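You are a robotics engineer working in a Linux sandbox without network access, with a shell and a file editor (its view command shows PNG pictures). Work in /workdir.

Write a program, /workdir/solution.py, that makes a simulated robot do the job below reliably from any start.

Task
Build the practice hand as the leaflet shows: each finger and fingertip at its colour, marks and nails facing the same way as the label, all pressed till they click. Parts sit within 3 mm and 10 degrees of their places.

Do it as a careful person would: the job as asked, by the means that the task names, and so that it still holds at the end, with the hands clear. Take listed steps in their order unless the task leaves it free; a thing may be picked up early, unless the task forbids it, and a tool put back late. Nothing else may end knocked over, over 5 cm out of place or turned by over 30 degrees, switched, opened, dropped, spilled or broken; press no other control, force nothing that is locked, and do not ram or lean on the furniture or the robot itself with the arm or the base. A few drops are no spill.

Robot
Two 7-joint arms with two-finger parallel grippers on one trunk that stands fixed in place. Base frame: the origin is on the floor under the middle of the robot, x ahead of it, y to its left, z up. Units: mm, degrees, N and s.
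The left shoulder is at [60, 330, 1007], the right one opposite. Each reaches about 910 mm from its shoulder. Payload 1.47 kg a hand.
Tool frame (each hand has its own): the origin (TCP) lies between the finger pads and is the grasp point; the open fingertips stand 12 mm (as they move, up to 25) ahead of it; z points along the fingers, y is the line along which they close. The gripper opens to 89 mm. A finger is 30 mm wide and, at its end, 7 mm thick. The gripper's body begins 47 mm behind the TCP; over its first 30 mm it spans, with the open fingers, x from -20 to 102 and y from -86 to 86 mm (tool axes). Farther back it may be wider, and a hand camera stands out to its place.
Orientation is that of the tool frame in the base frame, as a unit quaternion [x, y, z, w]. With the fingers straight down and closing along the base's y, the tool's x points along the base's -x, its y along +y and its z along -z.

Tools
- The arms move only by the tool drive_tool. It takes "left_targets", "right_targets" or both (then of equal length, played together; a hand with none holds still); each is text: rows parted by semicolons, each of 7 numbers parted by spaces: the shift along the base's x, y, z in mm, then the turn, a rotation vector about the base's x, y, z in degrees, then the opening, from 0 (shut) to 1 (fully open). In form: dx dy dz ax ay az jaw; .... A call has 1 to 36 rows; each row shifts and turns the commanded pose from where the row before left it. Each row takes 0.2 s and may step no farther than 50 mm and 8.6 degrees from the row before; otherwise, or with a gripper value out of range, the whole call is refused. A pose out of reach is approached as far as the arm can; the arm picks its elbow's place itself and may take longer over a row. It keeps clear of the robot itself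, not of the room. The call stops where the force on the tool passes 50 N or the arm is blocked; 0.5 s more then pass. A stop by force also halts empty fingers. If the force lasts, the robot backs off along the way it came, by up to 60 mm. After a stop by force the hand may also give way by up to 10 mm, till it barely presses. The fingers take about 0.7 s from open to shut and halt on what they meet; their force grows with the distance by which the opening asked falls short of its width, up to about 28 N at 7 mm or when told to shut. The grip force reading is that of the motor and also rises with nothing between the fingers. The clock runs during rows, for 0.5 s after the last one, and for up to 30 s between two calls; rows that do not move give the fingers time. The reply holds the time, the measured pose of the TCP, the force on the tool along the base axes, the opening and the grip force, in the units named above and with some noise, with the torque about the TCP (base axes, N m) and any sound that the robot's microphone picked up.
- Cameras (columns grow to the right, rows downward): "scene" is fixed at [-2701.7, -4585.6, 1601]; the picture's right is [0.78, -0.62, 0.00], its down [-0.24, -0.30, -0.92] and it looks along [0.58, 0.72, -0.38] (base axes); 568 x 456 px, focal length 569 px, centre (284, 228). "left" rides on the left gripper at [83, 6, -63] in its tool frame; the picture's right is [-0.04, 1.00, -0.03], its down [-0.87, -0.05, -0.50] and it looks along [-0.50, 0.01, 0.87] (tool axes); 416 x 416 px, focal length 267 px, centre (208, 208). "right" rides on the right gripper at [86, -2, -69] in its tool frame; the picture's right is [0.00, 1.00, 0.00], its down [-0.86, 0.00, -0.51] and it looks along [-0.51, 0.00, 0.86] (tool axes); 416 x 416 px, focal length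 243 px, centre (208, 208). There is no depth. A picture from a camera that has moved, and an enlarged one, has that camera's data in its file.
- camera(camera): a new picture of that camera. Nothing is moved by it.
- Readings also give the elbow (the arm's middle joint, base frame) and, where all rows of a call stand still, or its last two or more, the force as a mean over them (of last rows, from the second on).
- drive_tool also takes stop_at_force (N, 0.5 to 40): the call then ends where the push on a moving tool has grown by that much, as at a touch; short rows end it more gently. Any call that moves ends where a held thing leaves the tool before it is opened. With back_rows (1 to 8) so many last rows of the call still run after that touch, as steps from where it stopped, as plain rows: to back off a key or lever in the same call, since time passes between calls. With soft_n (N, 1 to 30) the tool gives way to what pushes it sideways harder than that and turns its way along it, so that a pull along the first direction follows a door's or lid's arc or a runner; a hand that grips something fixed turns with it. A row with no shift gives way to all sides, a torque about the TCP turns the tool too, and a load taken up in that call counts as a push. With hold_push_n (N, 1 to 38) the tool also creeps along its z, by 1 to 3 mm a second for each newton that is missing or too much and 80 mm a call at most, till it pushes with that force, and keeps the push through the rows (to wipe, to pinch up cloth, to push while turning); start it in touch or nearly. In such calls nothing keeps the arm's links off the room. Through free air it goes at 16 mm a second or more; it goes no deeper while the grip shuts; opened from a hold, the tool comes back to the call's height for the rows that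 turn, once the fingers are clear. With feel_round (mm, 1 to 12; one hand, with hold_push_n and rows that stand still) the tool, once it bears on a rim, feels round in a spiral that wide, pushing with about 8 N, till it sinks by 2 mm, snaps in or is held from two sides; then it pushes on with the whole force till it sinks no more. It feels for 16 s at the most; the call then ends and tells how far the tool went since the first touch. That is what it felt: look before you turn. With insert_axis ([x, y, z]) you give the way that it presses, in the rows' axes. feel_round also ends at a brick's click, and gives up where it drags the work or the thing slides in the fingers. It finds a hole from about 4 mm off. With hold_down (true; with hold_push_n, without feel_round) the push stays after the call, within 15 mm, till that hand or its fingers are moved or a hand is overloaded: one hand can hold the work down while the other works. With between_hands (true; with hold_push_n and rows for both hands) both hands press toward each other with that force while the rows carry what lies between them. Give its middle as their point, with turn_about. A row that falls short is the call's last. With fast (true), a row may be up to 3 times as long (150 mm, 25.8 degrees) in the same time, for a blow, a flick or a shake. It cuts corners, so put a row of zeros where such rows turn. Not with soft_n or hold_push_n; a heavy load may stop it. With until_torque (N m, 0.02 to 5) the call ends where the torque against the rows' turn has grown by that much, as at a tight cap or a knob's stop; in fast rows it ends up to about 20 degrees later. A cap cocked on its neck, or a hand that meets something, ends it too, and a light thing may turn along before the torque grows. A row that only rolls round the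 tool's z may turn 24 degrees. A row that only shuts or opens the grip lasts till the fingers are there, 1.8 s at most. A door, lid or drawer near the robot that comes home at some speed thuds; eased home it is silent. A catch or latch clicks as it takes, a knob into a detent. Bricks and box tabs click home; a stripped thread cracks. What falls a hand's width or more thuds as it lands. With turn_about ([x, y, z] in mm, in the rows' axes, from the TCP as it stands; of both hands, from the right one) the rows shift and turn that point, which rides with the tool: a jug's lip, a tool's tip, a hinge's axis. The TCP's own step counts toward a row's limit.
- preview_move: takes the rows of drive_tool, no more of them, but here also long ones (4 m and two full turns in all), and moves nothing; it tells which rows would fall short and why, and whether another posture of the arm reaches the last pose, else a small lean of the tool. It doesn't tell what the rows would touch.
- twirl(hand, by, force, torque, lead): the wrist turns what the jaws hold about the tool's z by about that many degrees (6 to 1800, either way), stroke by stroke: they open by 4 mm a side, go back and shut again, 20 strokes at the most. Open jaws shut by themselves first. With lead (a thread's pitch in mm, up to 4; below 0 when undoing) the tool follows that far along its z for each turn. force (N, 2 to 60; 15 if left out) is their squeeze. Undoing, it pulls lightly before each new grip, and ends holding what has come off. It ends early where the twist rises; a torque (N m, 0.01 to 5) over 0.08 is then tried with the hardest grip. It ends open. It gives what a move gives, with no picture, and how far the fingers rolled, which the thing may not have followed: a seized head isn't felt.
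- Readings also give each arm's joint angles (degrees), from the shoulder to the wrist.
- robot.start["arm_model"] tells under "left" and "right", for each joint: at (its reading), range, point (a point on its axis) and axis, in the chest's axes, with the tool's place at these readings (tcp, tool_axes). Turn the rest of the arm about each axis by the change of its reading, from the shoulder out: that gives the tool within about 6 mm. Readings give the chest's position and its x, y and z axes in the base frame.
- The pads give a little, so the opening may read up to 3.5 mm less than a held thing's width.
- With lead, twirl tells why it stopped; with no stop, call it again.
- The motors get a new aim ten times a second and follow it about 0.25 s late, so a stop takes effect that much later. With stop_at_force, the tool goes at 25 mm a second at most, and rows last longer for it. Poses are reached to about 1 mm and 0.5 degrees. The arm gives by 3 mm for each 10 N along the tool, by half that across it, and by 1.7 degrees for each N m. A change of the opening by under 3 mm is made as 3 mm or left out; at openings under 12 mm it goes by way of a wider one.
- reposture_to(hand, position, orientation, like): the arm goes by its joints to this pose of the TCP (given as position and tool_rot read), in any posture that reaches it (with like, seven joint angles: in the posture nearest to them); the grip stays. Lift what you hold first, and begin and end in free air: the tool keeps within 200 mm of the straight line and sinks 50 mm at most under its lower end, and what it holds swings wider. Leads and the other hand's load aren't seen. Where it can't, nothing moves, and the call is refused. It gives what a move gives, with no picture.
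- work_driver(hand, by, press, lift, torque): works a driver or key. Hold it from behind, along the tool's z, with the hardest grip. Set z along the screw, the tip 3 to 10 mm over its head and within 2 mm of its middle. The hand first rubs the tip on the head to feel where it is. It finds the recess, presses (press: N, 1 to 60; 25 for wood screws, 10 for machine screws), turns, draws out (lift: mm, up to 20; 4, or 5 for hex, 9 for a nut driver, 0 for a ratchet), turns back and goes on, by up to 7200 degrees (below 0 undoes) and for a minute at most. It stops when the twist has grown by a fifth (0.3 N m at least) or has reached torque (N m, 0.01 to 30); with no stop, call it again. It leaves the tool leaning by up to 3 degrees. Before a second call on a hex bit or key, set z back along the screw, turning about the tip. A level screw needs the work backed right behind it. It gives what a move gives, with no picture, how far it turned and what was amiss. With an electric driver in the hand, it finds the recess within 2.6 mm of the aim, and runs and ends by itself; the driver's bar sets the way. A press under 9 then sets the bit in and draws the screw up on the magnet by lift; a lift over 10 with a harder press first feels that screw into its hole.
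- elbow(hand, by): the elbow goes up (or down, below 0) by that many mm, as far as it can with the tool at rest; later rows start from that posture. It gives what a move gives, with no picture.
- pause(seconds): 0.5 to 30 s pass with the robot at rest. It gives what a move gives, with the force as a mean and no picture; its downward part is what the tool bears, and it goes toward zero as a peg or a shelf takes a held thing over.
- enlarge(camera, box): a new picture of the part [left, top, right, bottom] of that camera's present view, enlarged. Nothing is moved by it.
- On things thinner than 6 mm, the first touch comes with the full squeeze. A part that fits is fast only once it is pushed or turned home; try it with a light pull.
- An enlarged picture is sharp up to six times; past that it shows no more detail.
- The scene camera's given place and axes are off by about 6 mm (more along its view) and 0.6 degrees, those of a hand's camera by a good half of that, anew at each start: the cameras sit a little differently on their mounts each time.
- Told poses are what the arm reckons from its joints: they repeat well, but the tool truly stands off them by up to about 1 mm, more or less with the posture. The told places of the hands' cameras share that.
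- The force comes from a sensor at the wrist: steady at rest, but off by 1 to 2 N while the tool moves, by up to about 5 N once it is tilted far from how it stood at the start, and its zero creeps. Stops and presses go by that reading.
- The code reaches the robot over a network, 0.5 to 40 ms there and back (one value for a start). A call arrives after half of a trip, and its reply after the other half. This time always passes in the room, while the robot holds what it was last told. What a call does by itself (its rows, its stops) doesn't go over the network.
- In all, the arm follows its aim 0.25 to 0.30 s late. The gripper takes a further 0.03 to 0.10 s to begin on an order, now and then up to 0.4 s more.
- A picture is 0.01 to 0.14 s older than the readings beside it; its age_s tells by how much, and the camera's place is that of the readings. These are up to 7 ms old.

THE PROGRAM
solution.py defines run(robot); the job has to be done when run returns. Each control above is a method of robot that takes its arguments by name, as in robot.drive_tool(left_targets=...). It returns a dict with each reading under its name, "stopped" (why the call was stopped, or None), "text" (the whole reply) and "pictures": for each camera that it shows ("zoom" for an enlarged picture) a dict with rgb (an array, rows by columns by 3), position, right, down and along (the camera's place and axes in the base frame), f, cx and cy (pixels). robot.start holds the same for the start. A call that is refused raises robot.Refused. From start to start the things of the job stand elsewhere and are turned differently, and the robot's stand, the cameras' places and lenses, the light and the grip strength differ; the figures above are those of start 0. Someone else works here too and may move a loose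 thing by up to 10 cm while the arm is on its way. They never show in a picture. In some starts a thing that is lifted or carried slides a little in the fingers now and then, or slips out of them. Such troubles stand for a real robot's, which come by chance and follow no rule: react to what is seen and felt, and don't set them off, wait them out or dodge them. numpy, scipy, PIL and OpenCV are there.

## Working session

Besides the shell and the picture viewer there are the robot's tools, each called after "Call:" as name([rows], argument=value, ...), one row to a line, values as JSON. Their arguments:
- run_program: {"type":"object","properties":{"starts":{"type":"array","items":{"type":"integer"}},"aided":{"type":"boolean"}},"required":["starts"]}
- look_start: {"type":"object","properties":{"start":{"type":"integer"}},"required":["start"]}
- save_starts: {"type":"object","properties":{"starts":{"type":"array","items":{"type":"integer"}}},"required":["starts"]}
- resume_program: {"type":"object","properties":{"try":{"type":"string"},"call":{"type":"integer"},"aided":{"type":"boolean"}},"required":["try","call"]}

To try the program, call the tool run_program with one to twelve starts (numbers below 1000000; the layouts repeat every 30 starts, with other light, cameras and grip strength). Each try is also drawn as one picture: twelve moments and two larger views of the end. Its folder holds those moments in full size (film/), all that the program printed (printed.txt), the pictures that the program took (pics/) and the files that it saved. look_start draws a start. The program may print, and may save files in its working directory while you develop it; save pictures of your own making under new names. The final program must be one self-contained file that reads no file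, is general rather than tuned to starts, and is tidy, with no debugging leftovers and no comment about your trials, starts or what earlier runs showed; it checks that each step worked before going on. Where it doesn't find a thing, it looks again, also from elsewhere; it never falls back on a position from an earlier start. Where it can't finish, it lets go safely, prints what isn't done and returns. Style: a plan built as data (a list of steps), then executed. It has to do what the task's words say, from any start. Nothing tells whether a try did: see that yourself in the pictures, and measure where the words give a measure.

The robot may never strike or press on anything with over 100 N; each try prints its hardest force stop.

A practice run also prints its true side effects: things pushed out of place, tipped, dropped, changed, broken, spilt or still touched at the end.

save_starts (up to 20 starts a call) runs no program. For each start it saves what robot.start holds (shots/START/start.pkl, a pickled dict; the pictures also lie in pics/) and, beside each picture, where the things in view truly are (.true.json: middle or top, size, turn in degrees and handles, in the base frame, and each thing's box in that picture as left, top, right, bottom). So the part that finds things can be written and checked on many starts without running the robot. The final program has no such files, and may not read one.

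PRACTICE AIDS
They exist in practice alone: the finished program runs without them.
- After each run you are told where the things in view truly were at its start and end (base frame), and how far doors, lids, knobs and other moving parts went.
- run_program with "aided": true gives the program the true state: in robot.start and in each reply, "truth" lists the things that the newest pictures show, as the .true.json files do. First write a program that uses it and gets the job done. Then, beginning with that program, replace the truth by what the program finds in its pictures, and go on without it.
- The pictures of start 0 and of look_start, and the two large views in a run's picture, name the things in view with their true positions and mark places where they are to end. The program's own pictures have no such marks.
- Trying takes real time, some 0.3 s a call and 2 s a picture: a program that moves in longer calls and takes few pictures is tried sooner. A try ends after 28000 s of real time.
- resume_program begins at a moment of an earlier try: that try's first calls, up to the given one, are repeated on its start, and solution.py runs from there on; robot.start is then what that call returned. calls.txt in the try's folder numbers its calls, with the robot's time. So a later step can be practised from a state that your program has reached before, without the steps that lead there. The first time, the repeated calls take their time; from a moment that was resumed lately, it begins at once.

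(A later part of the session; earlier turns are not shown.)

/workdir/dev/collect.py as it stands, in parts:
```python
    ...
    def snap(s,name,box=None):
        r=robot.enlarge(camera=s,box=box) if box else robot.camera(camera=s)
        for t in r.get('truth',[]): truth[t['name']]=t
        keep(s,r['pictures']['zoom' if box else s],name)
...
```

```bash
cd /workdir && ls -la . src dev runs && cat src/a_geom.py
```

```text
.:
total 44
drwxr-xr-x  8 agent agent 4096 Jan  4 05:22 .
drwxr-xr-x 22 root  root  4096 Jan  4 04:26 ..
drwxr-xr-x  2 agent agent 4096 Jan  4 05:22 dev
drwxr-xr-x  2 agent agent 4096 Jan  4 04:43 pics
drwxr-xr-x 27 agent agent 4096 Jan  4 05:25 runs
drwxr-xr-x 30 agent agent 4096 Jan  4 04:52 shots
-rw-r--r--  1 agent agent 9818 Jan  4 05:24 solution.py
drwxr-xr-x  2 agent agent 4096 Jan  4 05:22 src
drwxr-xr-x  3 agent agent 4096 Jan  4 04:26 start0

dev:
total 36
drwxr-xr-x 2 agent agent 4096 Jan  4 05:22 .
drwxr-xr-x 8 agent agent 4096 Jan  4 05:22 ..
-rw-r--r-- 1 agent agent 1405 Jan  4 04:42 base0.py
-rw-r--r-- 1 agent agent 4030 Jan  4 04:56 base1.py
-rw-r--r-- 1 agent agent 3876 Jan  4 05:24 collect.py
-rw-r--r-- 1 agent agent 2798 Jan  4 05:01 kin.py
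-rw-r--r-- 1 agent agent  677 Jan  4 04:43 mont.py
-rw-r--r-- 1 agent agent 1708 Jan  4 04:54 rect.py
-rw-r--r-- 1 agent agent  902 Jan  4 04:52 truthtab.py

runs:
total 108
drwxr-xr-x 27 agent agent 4096 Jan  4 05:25 .
drwxr-xr-x  8 agent agent 4096 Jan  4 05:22 ..
drwxr-xr-x  3 agent agent 4096 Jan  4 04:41 002_start1
drwxr-xr-x  4 agent agent 4096 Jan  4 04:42 003_start0
drwxr-xr-x  4 agent agent 4096 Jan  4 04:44 004_start0
drwxr-xr-x  4 agent agent 4096 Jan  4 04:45 005_start0
drwxr-xr-x  4 agent agent 4096 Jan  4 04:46 006_start0
drwxr-xr-x  4 agent agent 4096 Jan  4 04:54 008_start0
drwxr-xr-x  4 agent agent 4096 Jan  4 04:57 009_start2
drwxr-xr-x  4 agent agent 4096 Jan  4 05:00 010_start2
drwxr-xr-x  4 agent agent 4096 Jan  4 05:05 011_start2
drwxr-xr-x  4 agent agent 4096 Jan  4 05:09 012_start2
drwxr-xr-x  4 agent agent 4096 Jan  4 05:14 013_start0
drwxr-xr-x  4 agent agent 4096 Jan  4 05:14 013_start18
drwxr-xr-x  4 agent agent 4096 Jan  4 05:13 013_start8
drwxr-xr-x  4 agent agent 4096 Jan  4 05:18 014_start0
drwxr-xr-x  4 agent agent 4096 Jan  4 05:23 015_start0
drwxr-xr-x  4 agent agent 4096 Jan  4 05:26 016_start0
drwxr-xr-x  4 agent agent 4096 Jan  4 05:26 016_start1
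drwxr-xr-x  4 agent agent 4096 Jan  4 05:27 016_start2
drwxr-xr-x  4 agent agent 4096 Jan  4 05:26 016_start3
drwxr-xr-x  4 agent agent 4096 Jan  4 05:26 016_start4
drwxr-xr-x  4 agent agent 4096 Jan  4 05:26 016_start5
drwxr-xr-x  4 agent agent 4096 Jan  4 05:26 016_start6
drwxr-xr-x  4 agent agent 4096 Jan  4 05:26 016_start7
drwxr-xr-x  4 agent agent 4096 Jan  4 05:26 016_start8
drwxr-xr-x  4 agent agent 4096 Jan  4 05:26 016_start9

src:
total 16
drwxr-xr-x 2 agent agent 4096 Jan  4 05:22 .
drwxr-xr-x 8 agent agent 4096 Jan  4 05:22 ..
-rw-r--r-- 1 agent agent 5942 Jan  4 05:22 a_geom.py
"""Builds the practice hand: palm on the stand, then the fingers, then the fingertips.

Lengths are in mm, angles in degrees, forces in N. Poses are 4 x 4 matrices.
Every part has its own frame: z runs up along it, and its mark or nail faces -y.
"""
from dataclasses import dataclass, field
from itertools import combinations, product

import cv2
import numpy as np
from scipy import ndimage
from scipy.optimize import least_squares
from scipy.spatial.transform import Rotation

cv2.setNumThreads(1)


# ---------------------------------------------------------------- geometry

EX, EY, UP = np.eye(3)
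TOOL_DOWN = np.diag([1.0, -1.0, -1.0])


def norm(v):
    return np.linalg.norm(v, axis=-1)


def unit(v):
    v = np.asarray(v, float)
    return v / (norm(v)[..., None] + 1e-12)


def heading(degrees):
    a = np.radians(degrees)
    return np.stack([np.cos(a), np.sin(a), np.zeros_like(a)], -1)


def bearing(v):
    return np.degrees(np.arctan2(v[..., 1], v[..., 0]))


def turn(rotvec):
    """The rotation matrix of a rotation vector given in degrees."""
    return Rotation.from_rotvec(np.asarray(rotvec, float), degrees=True).as_matrix()


def rotvec(R):
    return Rotation.from_matrix(R).as_rotvec(degrees=True)


def axes(z, x):
    """The frame whose z is given and whose x lies as near to the given one as it can."""
    z = unit(z)
    x = unit(x - z * np.sum(z * x, -1, keepdims=True))
    z = np.broadcast_to(z, x.shape)
    return np.stack([x, np.cross(z, x), z], -1)


def pose(p=(0, 0, 0), R=np.eye(3)):
    p, R = np.asarray(p, float), np.asarray(R, float)
    T = np.zeros(np.broadcast_shapes(p.shape[:-1], R.shape[:-2]) + (4, 4))
    T[..., :3, :3], T[..., :3, 3], T[..., 3, 3] = R, p, 1
    return T


def invert(T):
    R = np.swapaxes(T[..., :3, :3], -1, -2)
    return pose(-(R @ T[..., :3, 3:])[..., 0], R)


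def place(T, points):
    """Points (n, 3) of a frame, carried by its pose or poses."""
    return np.asarray(points, float) @ np.swapaxes(T[..., :3, :3], -1, -2) + T[..., None, :3, 3]


def point(T, p):
    return place(T, [p])[..., 0, :]


def shifted(T, by):
    return pose(T[..., :3, 3] + by, T[..., :3, :3])


def apart(A, B):
    """Distance and angle between two poses."""
    return norm(A[:3, 3] - B[:3, 3]), norm(rotvec(A[:3, :3].T @ B[:3, :3]))


def lattice(*ranges):
    return np.stack(np.meshgrid(*ranges, indexing='ij'), -1).reshape(-1, len(ranges)).astype(float)


# ---------------------------------------------------------------- the arms

SIDES = ('left', 'right')
OTHER = {'left': 'right', 'right': 'left'}
SHOULDER = {'left': np.array([60.0, 330, 1007]), 'right': np.array([60.0, -330, 1007])}
MIRROR = {'left': np.array([-1, 1, -1, 1, -1, 1, -1]), 'right': np.ones(7)}
UPPER_ARM, UPPER_BEND = np.hypot(52.5, 293), np.arctan2(52.5, 293)
FOREARM, FORE_BEND = np.hypot(77.5, 342.5), np.arctan2(77.5, 342.5)
TOOL_LENGTH, WRIST_OFFSET = 247, 76
FULL_OPENING = 89


@dataclass
class Posture:
    """Elbow-up postures for a stack of tool poses."""
    joints: np.ndarray
    spare: np.ndarray
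    wrist: np.ndarray
    forearm: np.ndarray

    def ease(self):
        """How far each posture is from a stretched arm, a straight wrist or a joint's end; below 0 is out."""
        q = self.joints
        return np.min([self.spare - 8, 3 * (q[:, 5] - 24), 3 * (150 - q[:, 5]), 3 * (150 - abs(q[:, 4])),
                       3 * (168 - abs(q[:, 6])), 3 * (150 - q[:, 3])], 0)


def posture(side, T):
    T = T.reshape(-1, 4, 4)
    x, z = T[:, :3, 0], T[:, :3, 2]
    flange = T[:, :3, 3] - TOOL_LENGTH * z - SHOULDER[side]
    fore = unit(flange * [1, 1, 0]) - 0.3 * UP
    for _ in range(6):
        outward = unit(fore - z * np.sum(fore * z, 1)[:, None])
        wrist = flange - WRIST_OFFSET * outward
        span = np.clip(norm(wrist), 120, UPPER_ARM + FOREARM - 0.01)
        lean = np.arctan2(norm(wrist[:, :2]), wrist[:, 2])
        upper = lean - UPPER_BEND - np.arccos((UPPER_ARM**2 + span**2 - FOREARM**2) / (2 * UPPER_ARM * span))
        lower = lean + FORE_BEND + np.arccos((FOREARM**2 + span**2 - UPPER_ARM**2) / (2 * FOREARM * span))
        radial = unit(wrist * [1, 1, 0])
        fore = radial * np.sin(lower)[:, None] + UP * np.cos(lower)[:, None]

    def angle(a, b, about):
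        return np.arctan2(np.sum(np.cross(a, b) * about, 1), np.sum(a * b, 1))

    joints = np.stack([np.arctan2(wrist[:, 1], wrist[:, 0]), upper, 0 * upper, lower - upper,
                       angle(np.cross(UP, radial), np.cross(outward, z), fore),
                       np.arccos(np.clip(np.sum(fore * z, 1), -1, 1)), angle(outward, x, z)], 1)
    return Posture(np.degrees(joints) * MIRROR[side], UPPER_ARM + FOREARM - norm(wrist),
                   wrist + SHOULDER[side], fore)


def lean_and_yaw(R):
    """A tool's turn as a yaw about the vertical, followed by a lean from pointing straight down."""
    axis = np.cross(-UP, R[:, 2])
    lean = unit(axis) * np.degrees(np.arctan2(norm(axis), -R[2, 2]))
    return lean, bearing((turn(-lean) @ R)[:, 0])


def leaning(lean, yaw):
    return turn(lean) @ turn(np.asarray(yaw, float)[..., None] * UP) @ TOOL_DOWN


def glide(side, A, B, step=40):
    """Tool poses along the straight line from A to B, rolling the way the last joint allows."""
    (lean_a, yaw_a), (lean_b, yaw_b) = lean_and_yaw(A[:3, :3]), lean_and_yaw(B[:3, :3])
    rolls = posture(side, np.array([A, B])).joints[:, 6] * -MIRROR[side][6]
    swing = np.diff(bearing(np.array([A[:3, 3], B[:3, 3]]) - SHOULDER[side]))[0]
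    yaw_by = (yaw_b - yaw_a + 180) % 360 - 180
    if abs(yaw_by) > 12:
        yaw_by += 360 * round((rolls[1] - rolls[0] + swing - yaw_by) / 360)
    count = np.ceil(max(1, norm(B[:3, 3] - A[:3, 3]) / step, (abs(yaw_by) + norm(lean_b - lean_a)) / 8.2))
    s = np.arange(1, count + 1)[:, None] / count
    return pose(A[:3, 3] + s * (B[:3, 3] - A[:3, 3]),
                leaning(lean_a + s * (lean_b - lean_a), yaw_a + s[:, 0] * yaw_by))
```

```bash
cd /workdir && cat dev/collect.py && cat dev/rect.py && cat dev/base1.py && cat dev/truthtab.py
```

```text
import pickle, time
def run(robot):
    st={s:robot.start for s in SIDES}
    def cur(s):
        r=st[s]; return pose(r[s+'_position'],Rotation.from_quat(r[s+'_tool_rot']).as_matrix())
    mount={}
    pics=[]
    def keep(s,p,name):
        pics.append(dict(side=s,name=name,tool=cur(s),pic=p,opening=st[s][s+'_opening'],q=st[s][s+'_joint angles']))
    for s in SIDES:
        p=robot.start['pictures'][s]; mount[s]=invert(cur(s))@pose(p['position'],np.column_stack([p['right'],p['down'],p['along']])); keep(s,p,'start')
    def go(s,T,jaw=1.0):
        path=glide(s,cur(s),T); prev=cur(s); rows=[]
        for P in path:
            rows.append([*(P[:3,3]-prev[:3,3]),*rotvec(P[:3,:3]@prev[:3,:3].T),jaw]); prev=P
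        rows+=[[0]*6+[jaw]]*2
        for i in range(0,len(rows),36):
            st[s]=robot.drive_tool(**{s+'_targets':';'.join(' '.join('%.3f'%v for v in r) for r in rows[i:i+36])})
        if 'reach' in st[s]['text']: print(s,np.round(apart(cur(s),T),2),posture(s,T).joints[0].round(),st[s][s+'_joint angles'],[l for l in st[s]['text'].split('\n') if 'reach' in l])
    def view(s,target,az,tilt,dist,yaw):
        d=heading(az)*np.sin(np.radians(tilt))-UP*np.cos(np.radians(tilt))
        ray=mount[s][:3,:3]@unit([0,-0.21,1])
        R=axes(d,heading(yaw))@axes(ray,EX).T
        return pose(np.array(target)-d*dist-R@mount[s][:3,3],R)
    truth={}
    def snap(s,name,box=None):
        r=robot.enlarge(camera=s,box=box) if box else robot.camera(camera=s)
        for t in r.get('truth',[]): truth[t['name']]=t
        keep(s,r['pictures']['zoom' if box else s],name)
    for t in robot.start.get('truth',[]): truth[t['name']]=t
    def fix(s,T):
        q=posture(s,T).joints[0]
        if abs(q-st[s][s+'_joint angles']).max()>25:
            try: st[s]=robot.reposture_to(hand=s,position=T[:3,3].tolist(),orientation=Rotation.from_matrix(T[:3,:3]).as_quat().tolist(),like=q.tolist())
            except robot.Refused as e: print('refused',s,e)
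    def zoom(s,name,target,size):
        f=robot.start['pictures'][s]['f']; d=point(invert(cur(s)@mount[s]),target)
        u,v=208+f*d[:2]/d[2]; h=int(np.clip(f*size/2/d[2],35,208))
        if not(0<u<416 and 0<v<416): return
        u,v=int(np.clip(u,h,416-h)),int(np.clip(v,h,416-h)); snap(s,name,[u-h,v-h,u+h,v+h])
    V={'right':[((640,-270,760),75,16,350,10),((640,-170,760),-75,16,350,90),((640,-40,760),30,14,350,-50)],
       'left':[((630,80,760),-35,16,440,50),((640,220,760),-100,14,440,-100),((650,380,760),25,12,440,0)]}
    for s in SIDES[::-1]:
        for k,v in enumerate(V[s]):
            T=view(s,*v)
            if k==0: fix(s,T)
            go(s,T); fix(s,T); st[s]=robot.pause(seconds=0.5)
            snap(s,'wide')
            if s=='right' or k==0:
                b=truth['pink parts board']
                for e in (-1,1): zoom(s,'board',np.array(b['centre'])+e*95*heading(b['yaw']),270)
            if s=='left':
                for n in ('practice hand stand','plastic palm'):
                    if n in truth: zoom(s,n.split()[-1],truth[n]['centre'],200)
        if s=='right':
            rng=np.random.default_rng(int(b['centre'][0]))
            names=[n for n in truth if 'finger' in n or 'thumb' in n]
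            for n in rng.permutation(names)[:4]:
                c=np.array(truth[n]['centre'])
                for k in range(2):
                    R=leaning([rng.uniform(-12,12),rng.uniform(-20,0),0],rng.uniform(-60,90))
                    T=pose(c-R[:,2]*(125+40*k),R)
                    if T[2,3]<b['foot_top_z'][0]+125: T[2,3]=b['foot_top_z'][0]+125
                    if posture(s,T).ease()[0]<0 or T[1,3]>truth['practice hand stand']['centre'][1]-20: continue
                    go(s,T); fix(s,T); zoom(s,'close '+n,c,110)
            go(s,pose([500,-400,1000],leaning([0,0,0],0)))
    pickle.dump(dict(pics=pics,truth=truth),open('data.pkl','wb'))
import numpy as np, cv2
def proj(pic,P):
    d=np.asarray(P,float)-pic['position']
    z=d@pic['along']
    return np.stack([pic['cx']+pic['f']*(d@pic['right'])/z, pic['cy']+pic['f']*(d@pic['down'])/z],-1)
def rectify(pic,O,u,v,ur,vr,res,grid=10,lab=2):
    us=np.arange(ur[0],ur[1],res); vs=np.arange(vr[0],vr[1],res)
    U,V=np.meshgrid(us,vs)
    P=np.asarray(O)+U[...,None]*np.asarray(u)+V[...,None]*np.asarray(v)
    q=(proj(pic,P)-0.5).astype(np.float32)
    im=cv2.remap(np.ascontiguousarray(pic['rgb']),q[...,0],q[...,1],cv2.INTER_CUBIC)
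    im=(255*(im/255.)**0.7).astype(np.uint8)
    if grid:
        ov=im.copy()
        for a in range(int(np.ceil(ur[0]/grid))*grid,int(ur[1]),grid):
            x=int(round((a-ur[0])/res)); cv2.line(ov,(x,0),(x,im.shape[0]),(255,0,0) if a==0 else (0,255,255),1)
        for a in range(int(np.ceil(vr[0]/grid))*grid,int(vr[1]),grid):
            y=int(round((a-vr[0])/res)); cv2.line(ov,(0,y),(im.shape[1],y),(255,0,0) if a==0 else (0,255,255),1)
        im=cv2.addWeighted(im,0.75,ov,0.25,0)
        for a in range(int(np.ceil(ur[0]/grid/lab))*grid*lab,int(ur[1]),grid*lab):
            cv2.putText(im,str(a),(int((a-ur[0])/res)-8,10),0,0.33,(255,255,0),1)
        for a in range(int(np.ceil(vr[0]/grid/lab))*grid*lab,int(vr[1]),grid*lab):
            cv2.putText(im,str(a),(1,int((a-vr[0])/res)+4),0,0.33,(255,255,0),1)
    return im
def save(ims,cols,out='/workdir/pics/m.png'):
    h=max(i.shape[0] for i in ims); w=max(i.shape[1] for i in ims)
    rows=(len(ims)+cols-1)//cols
    W=np.zeros((h*rows,w*cols,3),np.uint8)
    for k,i in enumerate(ims): W[(k//cols)*h:(k//cols)*h+i.shape[0],(k%cols)*w:(k%cols)*w+i.shape[1]]=i
    cv2.imwrite(out,W[...,::-1])
import numpy as np, cv2, time, os, sys, pickle
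from scipy.spatial.transform import Rotation as Rot
UP=np.array([0,0,1.])
def unit(v):
    v=np.asarray(v,float); return v/np.linalg.norm(v)
def frame(z,x):
    z=unit(z); x=np.asarray(x,float); x=unit(x-z*(x@z)); return np.column_stack([x,np.cross(z,x),z])
def hd(deg): return np.array([np.cos(np.radians(deg)),np.sin(np.radians(deg)),0])
def rz(deg): return Rot.from_euler('z',deg,degrees=True).as_matrix()
def wrap(a): return (a+180)%360-180
DOWN=np.diag([1.,-1,-1])
def split(R):
    z=R[:,2]; ax=np.cross(-UP,z); s=np.linalg.norm(ax)
    v=ax/s*np.arctan2(s,-z[2]) if s>1e-9 else np.zeros(3)
    R0=Rot.from_rotvec(-v).as_matrix()@R
    return v,np.degrees(np.arctan2(R0[1,0],R0[0,0]))
def join(v,yaw): return Rot.from_rotvec(v).as_matrix()@rz(yaw)@DOWN
class Arm:
    def __init__(s,robot,side):
        s.r=robot; s.side=side; s.upd(robot.start); s.jaw=s.last[side+'_opening']/89
        s.sh=np.array([60,330 if side=='left' else -330,1007.])
        pic=robot.start['pictures'].get(side)
        if pic is None: pic=robot.camera(camera=side)['pictures'][side]
        s.cp=s.R.T@(np.array(pic['position'])-s.p)
        s.cR=s.R.T@np.column_stack([pic['right'],pic['down'],pic['along']])
        s.log=[]
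    def upd(s,rep):
        s.p=np.array(rep[s.side+'_position']); s.R=Rot.from_quat(rep[s.side+'_tool_rot']).as_matrix(); s.last=rep
        s.q=np.array(rep[s.side+'_joint angles']); s.F=np.array(rep[s.side+'_wrist_force'])
    def azim(s,p): return np.degrees(np.arctan2(p[1]-s.sh[1],p[0]-s.sh[0]))
    def rows(s,rows,**kw):
        rep=s.r.drive_tool(**{s.side+'_targets':';'.join(' '.join('%.3f'%v for v in r) for r in rows)},**kw)
        s.upd(rep); return rep
    def go(s,p,R=None,jaw=None,step=45,**kw):
        if R is None: R=s.R
        if jaw is not None: s.jaw=jaw
        p=np.array(p,float)
        v0,y0=split(s.R); v1,y1=split(R)
        j7=s.q[6]*(1 if s.side=='left' else -1)
        r0=j7+wrap(y0-s.azim(s.p)-j7); r1=wrap(y1-s.azim(p))
        y0=r0+s.azim(s.p); y1=r1+s.azim(p)
        if abs(wrap(y1-y0))<15: y1=y0+wrap(y1-y0)
        n=int(max(1,np.ceil(np.linalg.norm(p-s.p)/step),np.ceil((abs(y1-y0)+np.degrees(np.linalg.norm(v1-v0)))/8)))
        rows=[];Rp=s.R
        for k in range(1,n+1):
            Rk=join(v0+(v1-v0)*k/n,y0+(y1-y0)*k/n)
            rows.append([*((p-s.p)/n),*Rot.from_matrix(Rk@Rp.T).as_rotvec(degrees=True),s.jaw]); Rp=Rk
        for i in range(0,n,36): rep=s.rows(rows[i:i+36],**kw)
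        if 'out of reach' in rep['text']: print('REACH',[l for l in rep['text'].split('\n') if 'reach' in l])
        return rep
    def grip(s,mm):
        s.jaw=mm/89; return s.rows([[0,0,0,0,0,0,s.jaw]])
    def look(s,target,dist,along,down):
        along=unit(along); down=np.asarray(down,float); down=unit(down-along*(down@along))
        C=np.column_stack([np.cross(down,along),down,along])
        R=C@s.cR.T
        p=np.array(target)-along*dist-R@s.cp
        return s.go(p,R)
    def shot(s,name,target=None,size=None):
        if target is None: rep=s.r.camera(camera=s.side); pic=rep['pictures'][s.side]
        else:
            f=s.r.start['pictures'][s.side]['f'] if s.side in s.r.start['pictures'] else 250
            d=s.cR.T@(s.R.T@(np.array(target)-s.p)-s.cp); u,v=208+f*d[:2]/d[2]; h=max(35,min(208,f*size/2/d[2]))
            u=np.clip(u,h,416-h); v=np.clip(v,h,416-h)
            rep=s.r.enlarge(camera=s.side,box=[int(u-h),int(v-h),int(u-h)+int(2*h),int(v-h)+int(2*h)]); pic=rep['pictures']['zoom']
        s.log.append(dict(name=name,pic=pic,p=s.p.copy(),R=s.R.copy(),side=s.side,open=s.last[s.side+'_opening'],truth=rep.get('truth')))
        return pic
    def say(s,tag,rep=None):
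        rep=rep or s.last
        extra=[l for l in rep['text'].split('\n') if not l.startswith(('left_','right_','chest','t:')) and 'joints allow' not in l]
        print(tag,'t',rep.get('t'),s.p,'F',s.F,'T',rep[s.side+'_torque'],'open',rep[s.side+'_opening'],'g',rep[s.side+'_grasp_force'],'stop',rep['stopped'],extra)
import json,sys
names=['practice hand stand','plastic palm','pink parts board','plastic thumb','plastic index finger','plastic long finger','plastic ring finger','plastic little finger','red fingertip','yellow fingertip','teal fingertip','purple fingertip','pink fingertip']
def load(s):
    T={}
    for c in ('right','left','scene'):
        for t in json.load(open(f'/workdir/shots/{s}/pics/000_{c}.true.json'))['things']: T[t['name']]=t
    return T
if __name__=='__main__':
  for s in map(int,sys.argv[1:]):
    T=load(s); out=[]
    for n in names:
        t=T.get(n)
        if t is None: out.append('?'); continue
        c=t['centre']; 
        if n in names[:3]: out.append('%d,%d,%d y%d t%d|'%(c[0],c[1],t['foot_top_z'][0],t['yaw'],t['tilt']))
        else: out.append('%d,%d%s'%(c[0],c[1],'S' if t['tilt']<5 else 'L' if abs(t['tilt']-90)<3 else 't%d'%t['tilt']))
    print(s,' '.join(out))
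```

```bash
cd /workdir && cat > dev/ds.py <<'EOF'
import pickle, numpy as np, cv2, glob
def load(s):
    f=sorted(glob.glob(f'/workdir/runs/01[67]_start{s}/data.pkl'))[-1]
    return pickle.load(open(f,'rb'))
def save(ims,cols,out='/workdir/pics/m.png',gamma=1.0):
    h=max(i.shape[0] for i in ims); w=max(i.shape[1] for i in ims)
    rows=(len(ims)+cols-1)//cols
    W=np.zeros((h*rows,w*cols,3),np.uint8)
    for k,i in enumerate(ims):
        if i.ndim==2: i=np.dstack([i]*3)
        W[(k//cols)*h:(k//cols)*h+i.shape[0],(k%cols)*w:(k%cols)*w+i.shape[1]]=i
    if gamma!=1: W=(255*(W/255.)**gamma).astype(np.uint8)
    cv2.imwrite(out,W[...,::-1])
EOF
python -c "
import sys; sys.path.insert(0,'dev')
from ds import *
d=load(3)
print([(i,p['side'],p['name']) for i,p in enumerate(d['pics'])])
save([p['pic']['rgb'] for p in d['pics']][:16],4)
save([p['pic']['rgb'] for p in d['pics']][16:32],4,'pics/m2.png')
for n,t in d['truth'].items(): print(t)
"
```

```text
[(0, 'left', 'start'), (1, 'right', 'start'), (2, 'right', 'wide'), (3, 'right', 'board'), (4, 'right', 'board'), (5, 'right', 'wide'), (6, 'right', 'board'), (7, 'right', 'board'), (8, 'right', 'wide'), (9, 'right', 'board'), (10, 'right', 'close pink fingertip'), (11, 'right', 'close pink fingertip'), (12, 'right', 'close purple fingertip'), (13, 'right', 'close purple fingertip'), (14, 'right', 'close plastic little finger'), (15, 'right', 'close plastic little finger'), (16, 'right', 'close plastic thumb'), (17, 'right', 'close plastic thumb'), (18, 'left', 'wide'), (19, 'left', 'board'), (20, 'left', 'board'), (21, 'left', 'stand'), (22, 'left', 'palm'), (23, 'left', 'wide'), (24, 'left', 'stand'), (25, 'left', 'palm'), (26, 'left', 'wide'), (27, 'left', 'palm')]
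{'name': 'practice hand stand', 'centre': [614.0, -6.0, 786.0], 'size': [124.0, 124.0, 46.0], 'yaw': 80.0, 'tilt': 0, 'foot_top_z': [763.0, 809.0]}
{'name': 'plastic palm', 'centre': [656.0, 244.0, 786.0], 'size': [126.0, 38.0, 112.0], 'yaw': -128.0, 'tilt': 94, 'foot_top_z': [762.0, 809.0]}
{'name': 'plastic thumb', 'centre': [596.0, -294.0, 778.0], 'size': [18.0, 18.0, 55.0], 'yaw': -15.0, 'tilt': 91, 'foot_top_z': [766.0, 789.0]}
{'name': 'plastic index finger', 'centre': [713.0, -154.0, 777.0], 'size': [18.0, 18.0, 71.0], 'yaw': 83.0, 'tilt': 76, 'foot_top_z': [759.0, 796.0]}
{'name': 'plastic long finger', 'centre': [600.0, -356.0, 810.0], 'size': [18.0, 18.0, 80.0], 'yaw': 80.0, 'tilt': 0, 'foot_top_z': [770.0, 850.0]}
{'name': 'plastic ring finger', 'centre': [647.0, -214.0, 808.0], 'size': [18.0, 18.0, 75.0], 'yaw': -114.0, 'tilt': 0, 'foot_top_z': [770.0, 845.0]}
{'name': 'plastic little finger', 'centre': [708.0, -271.0, 772.0], 'size': [18.0, 18.0, 60.0], 'yaw': -101.0, 'tilt': 90, 'foot_top_z': [763.0, 781.0]}
{'name': 'red fingertip', 'centre': [562.0, -207.0, 787.0], 'size': [16.0, 17.0, 35.0], 'yaw': -78.0, 'tilt': 0, 'foot_top_z': [769.0, 804.0]}
{'name': 'yellow fingertip', 'centre': [484.0, -369.0, 771.0], 'size': [16.0, 17.0, 35.0], 'yaw': -122.0, 'tilt': 90, 'foot_top_z': [762.0, 781.0]}
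{'name': 'teal fingertip', 'centre': [565.0, -145.0, 777.0], 'size': [16.0, 17.0, 35.0], 'yaw': -75.0, 'tilt': 90, 'foot_top_z': [769.0, 786.0]}
{'name': 'purple fingertip', 'centre': [518.0, -200.0, 777.0], 'size': [16.0, 17.0, 35.0], 'yaw': -117.0, 'tilt': 90, 'foot_top_z': [769.0, 786.0]}
{'name': 'pink fingertip', 'centre': [544.0, -253.0, 777.0], 'size': [16.0, 17.0, 35.0], 'yaw': -120.0, 'tilt': 90, 'foot_top_z': [769.0, 786.0]}
{'name': 'pink parts board', 'centre': [593.0, -249.0, 773.0], 'size': [270.0, 170.0, 19.0], 'yaw': -108.0, 'tilt': 0, 'foot_top_z': [763.0, 782.0]}
{'name': 'grey parts board', 'centre': [669.0, 173.0, 772.0], 'size': [180.0, 120.0, 18.0], 'yaw': -78.0, 'tilt': 0, 'foot_top_z': [763.0, 781.0]}
{'name': 'cotton pad', 'centre': [789.0, -359.0, 767.0], 'corners': [[822.0, -343.0, 766.0], [764.0, -326.0, 766.0], [756.0, -375.0, 766.0], [814.0, -393.0, 766.0]], 'top_z': 769.0, 'own_corners': [[764.0, -326.0, 766.0], [756.0, -375.0, 766.0], [814.0, -393.0, 766.0], [822.0, -343.0, 766.0]], 'lies_open': 1.0}
{'name': 'gel brush', 'centre': [818.0, -148.0, 768.0], 'size': [140.0, 9.0, 9.0], 'yaw': -99.0, 'tilt': 4, 'foot_top_z': [763.0, 773.0]}
{'name': 'practice nail', 'centre': [948.0, 228.0, 774.0], 'size': [40.0, 40.0, 22.0], 'yaw': -78.0, 'tilt': 0, 'foot_top_z': [763.0, 785.0]}
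{'name': 'acetone pump', 'centre': [937.0, -416.0, 858.0], 'moves': 'slides', 'axis': [0.0, 0.0, -1.0], 'now': -0.0, 'shut_open': [0.0, 8.0]}
{'name': 'instrument tray', 'centre': [775.0, -621.0, 778.0], 'size': [150.0, 120.0, 30.0], 'yaw': -89.0, 'tilt': 0, 'foot_top_z': [763.0, 793.0]}
{'name': 'practice hand leaflet', 'centre': [751.0, 557.0, 896.0], 'size': [420.0, 193.0, 265.0], 'yaw': -98.0, 'tilt': 0, 'foot_top_z': [763.0, 1029.0]}
```

View /workdir/pics/m.png

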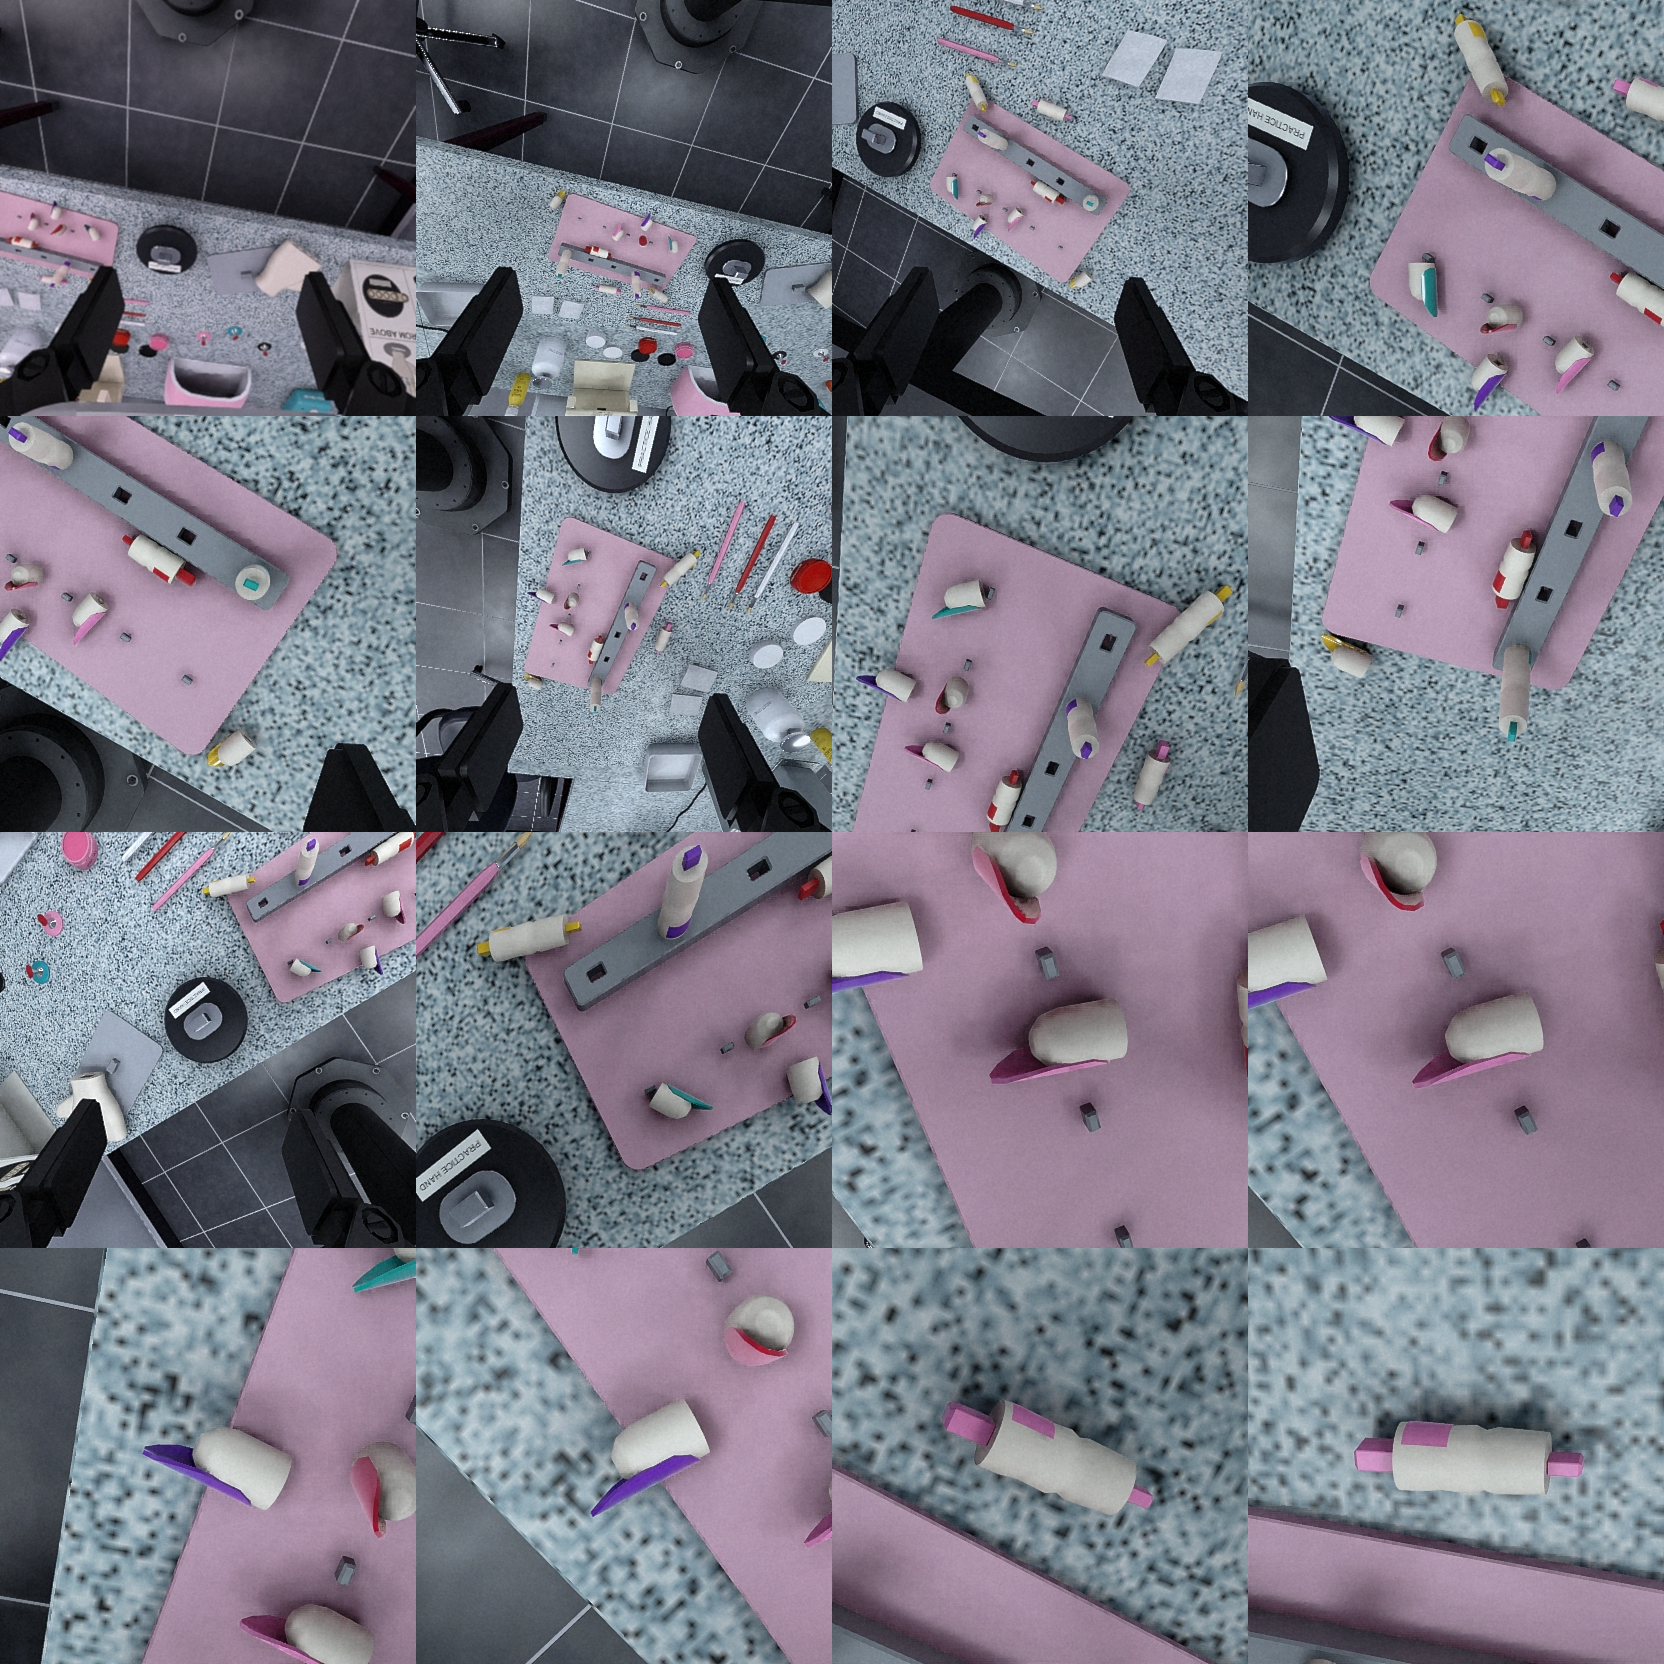

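View /workdir/pics/m2.png

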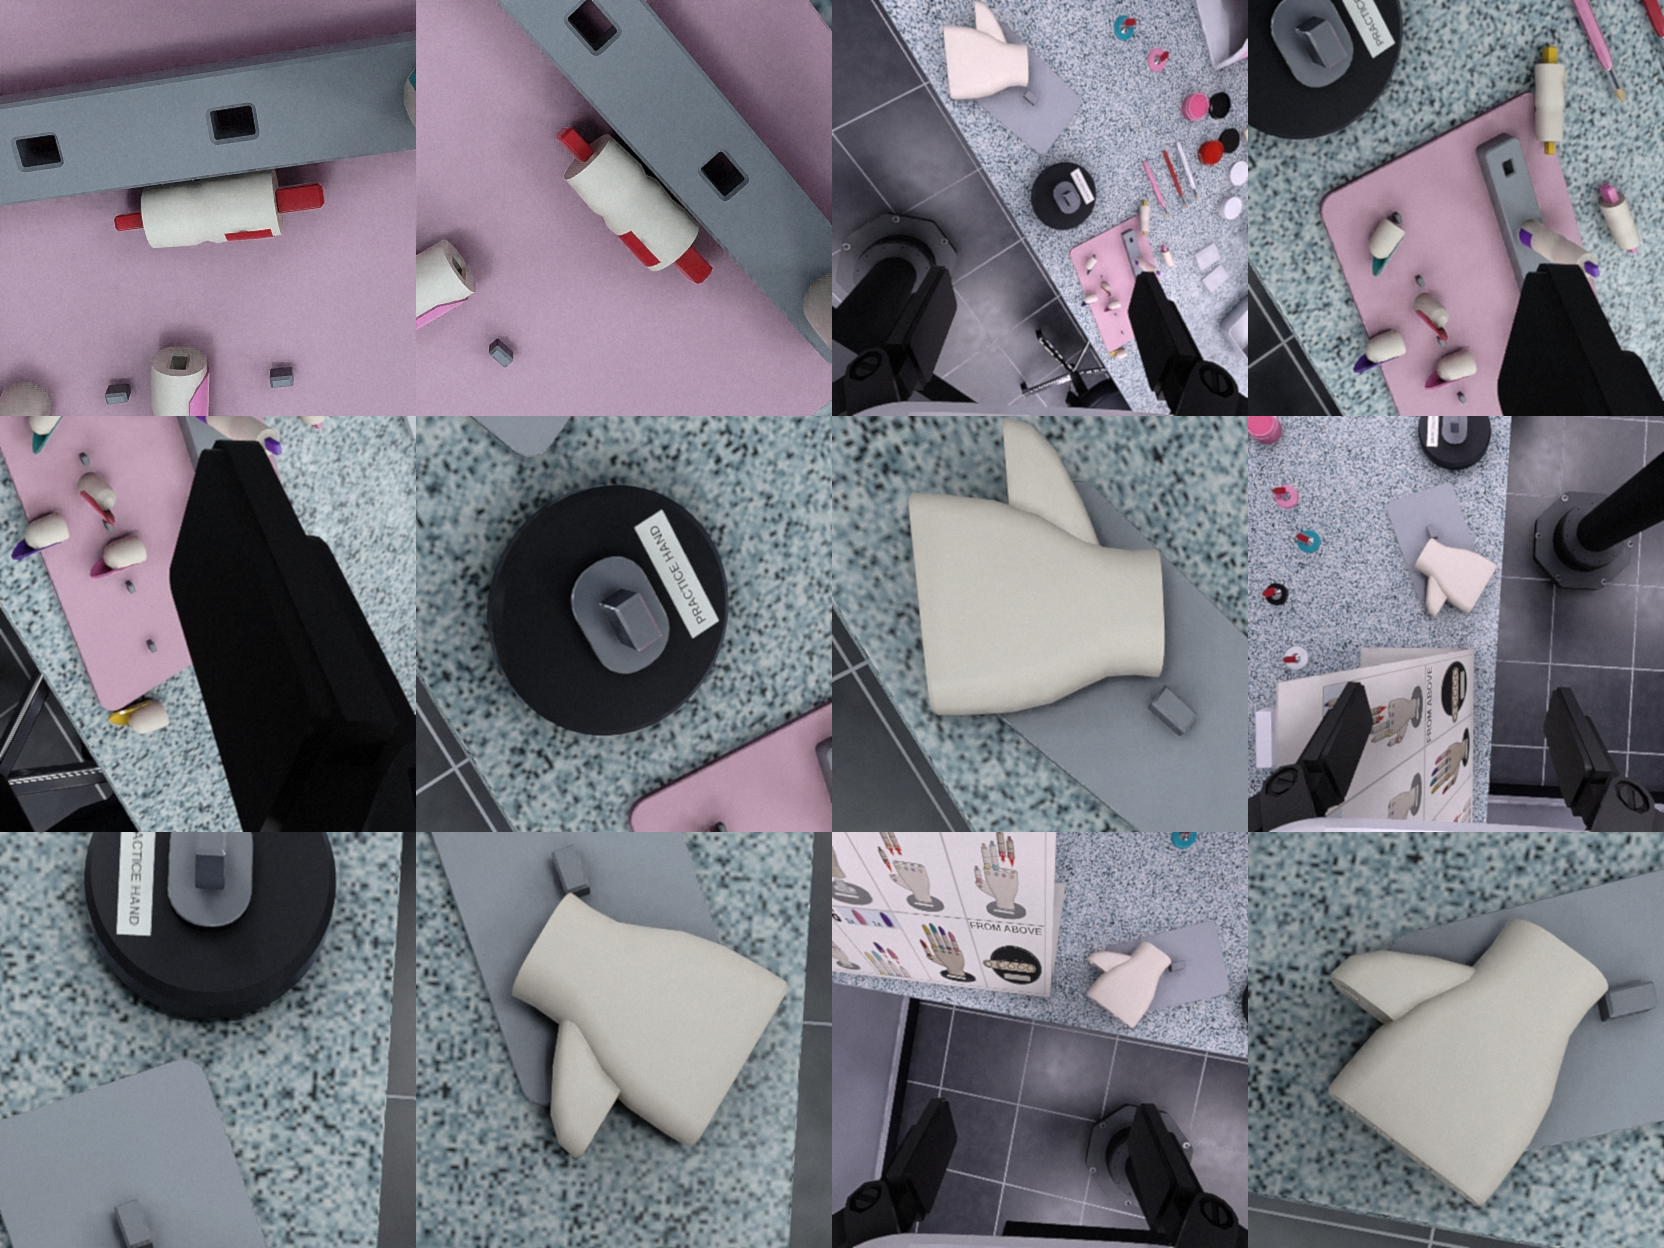

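```bash
cd /workdir && python - <<'EOF'
s=open('dev/collect.py').read()
s=s.replace("snap(s,'wide')","snap(s,'wide',[0,0,416,416])").replace("((640,220,760),-100,14,440,-100)","((610,220,760),-100,14,420,-100)")
open('dev/collect.py','w').write(s)
EOF
cat src/a_geom.py dev/collect.py > solution.py
```

```text
(no output)
```

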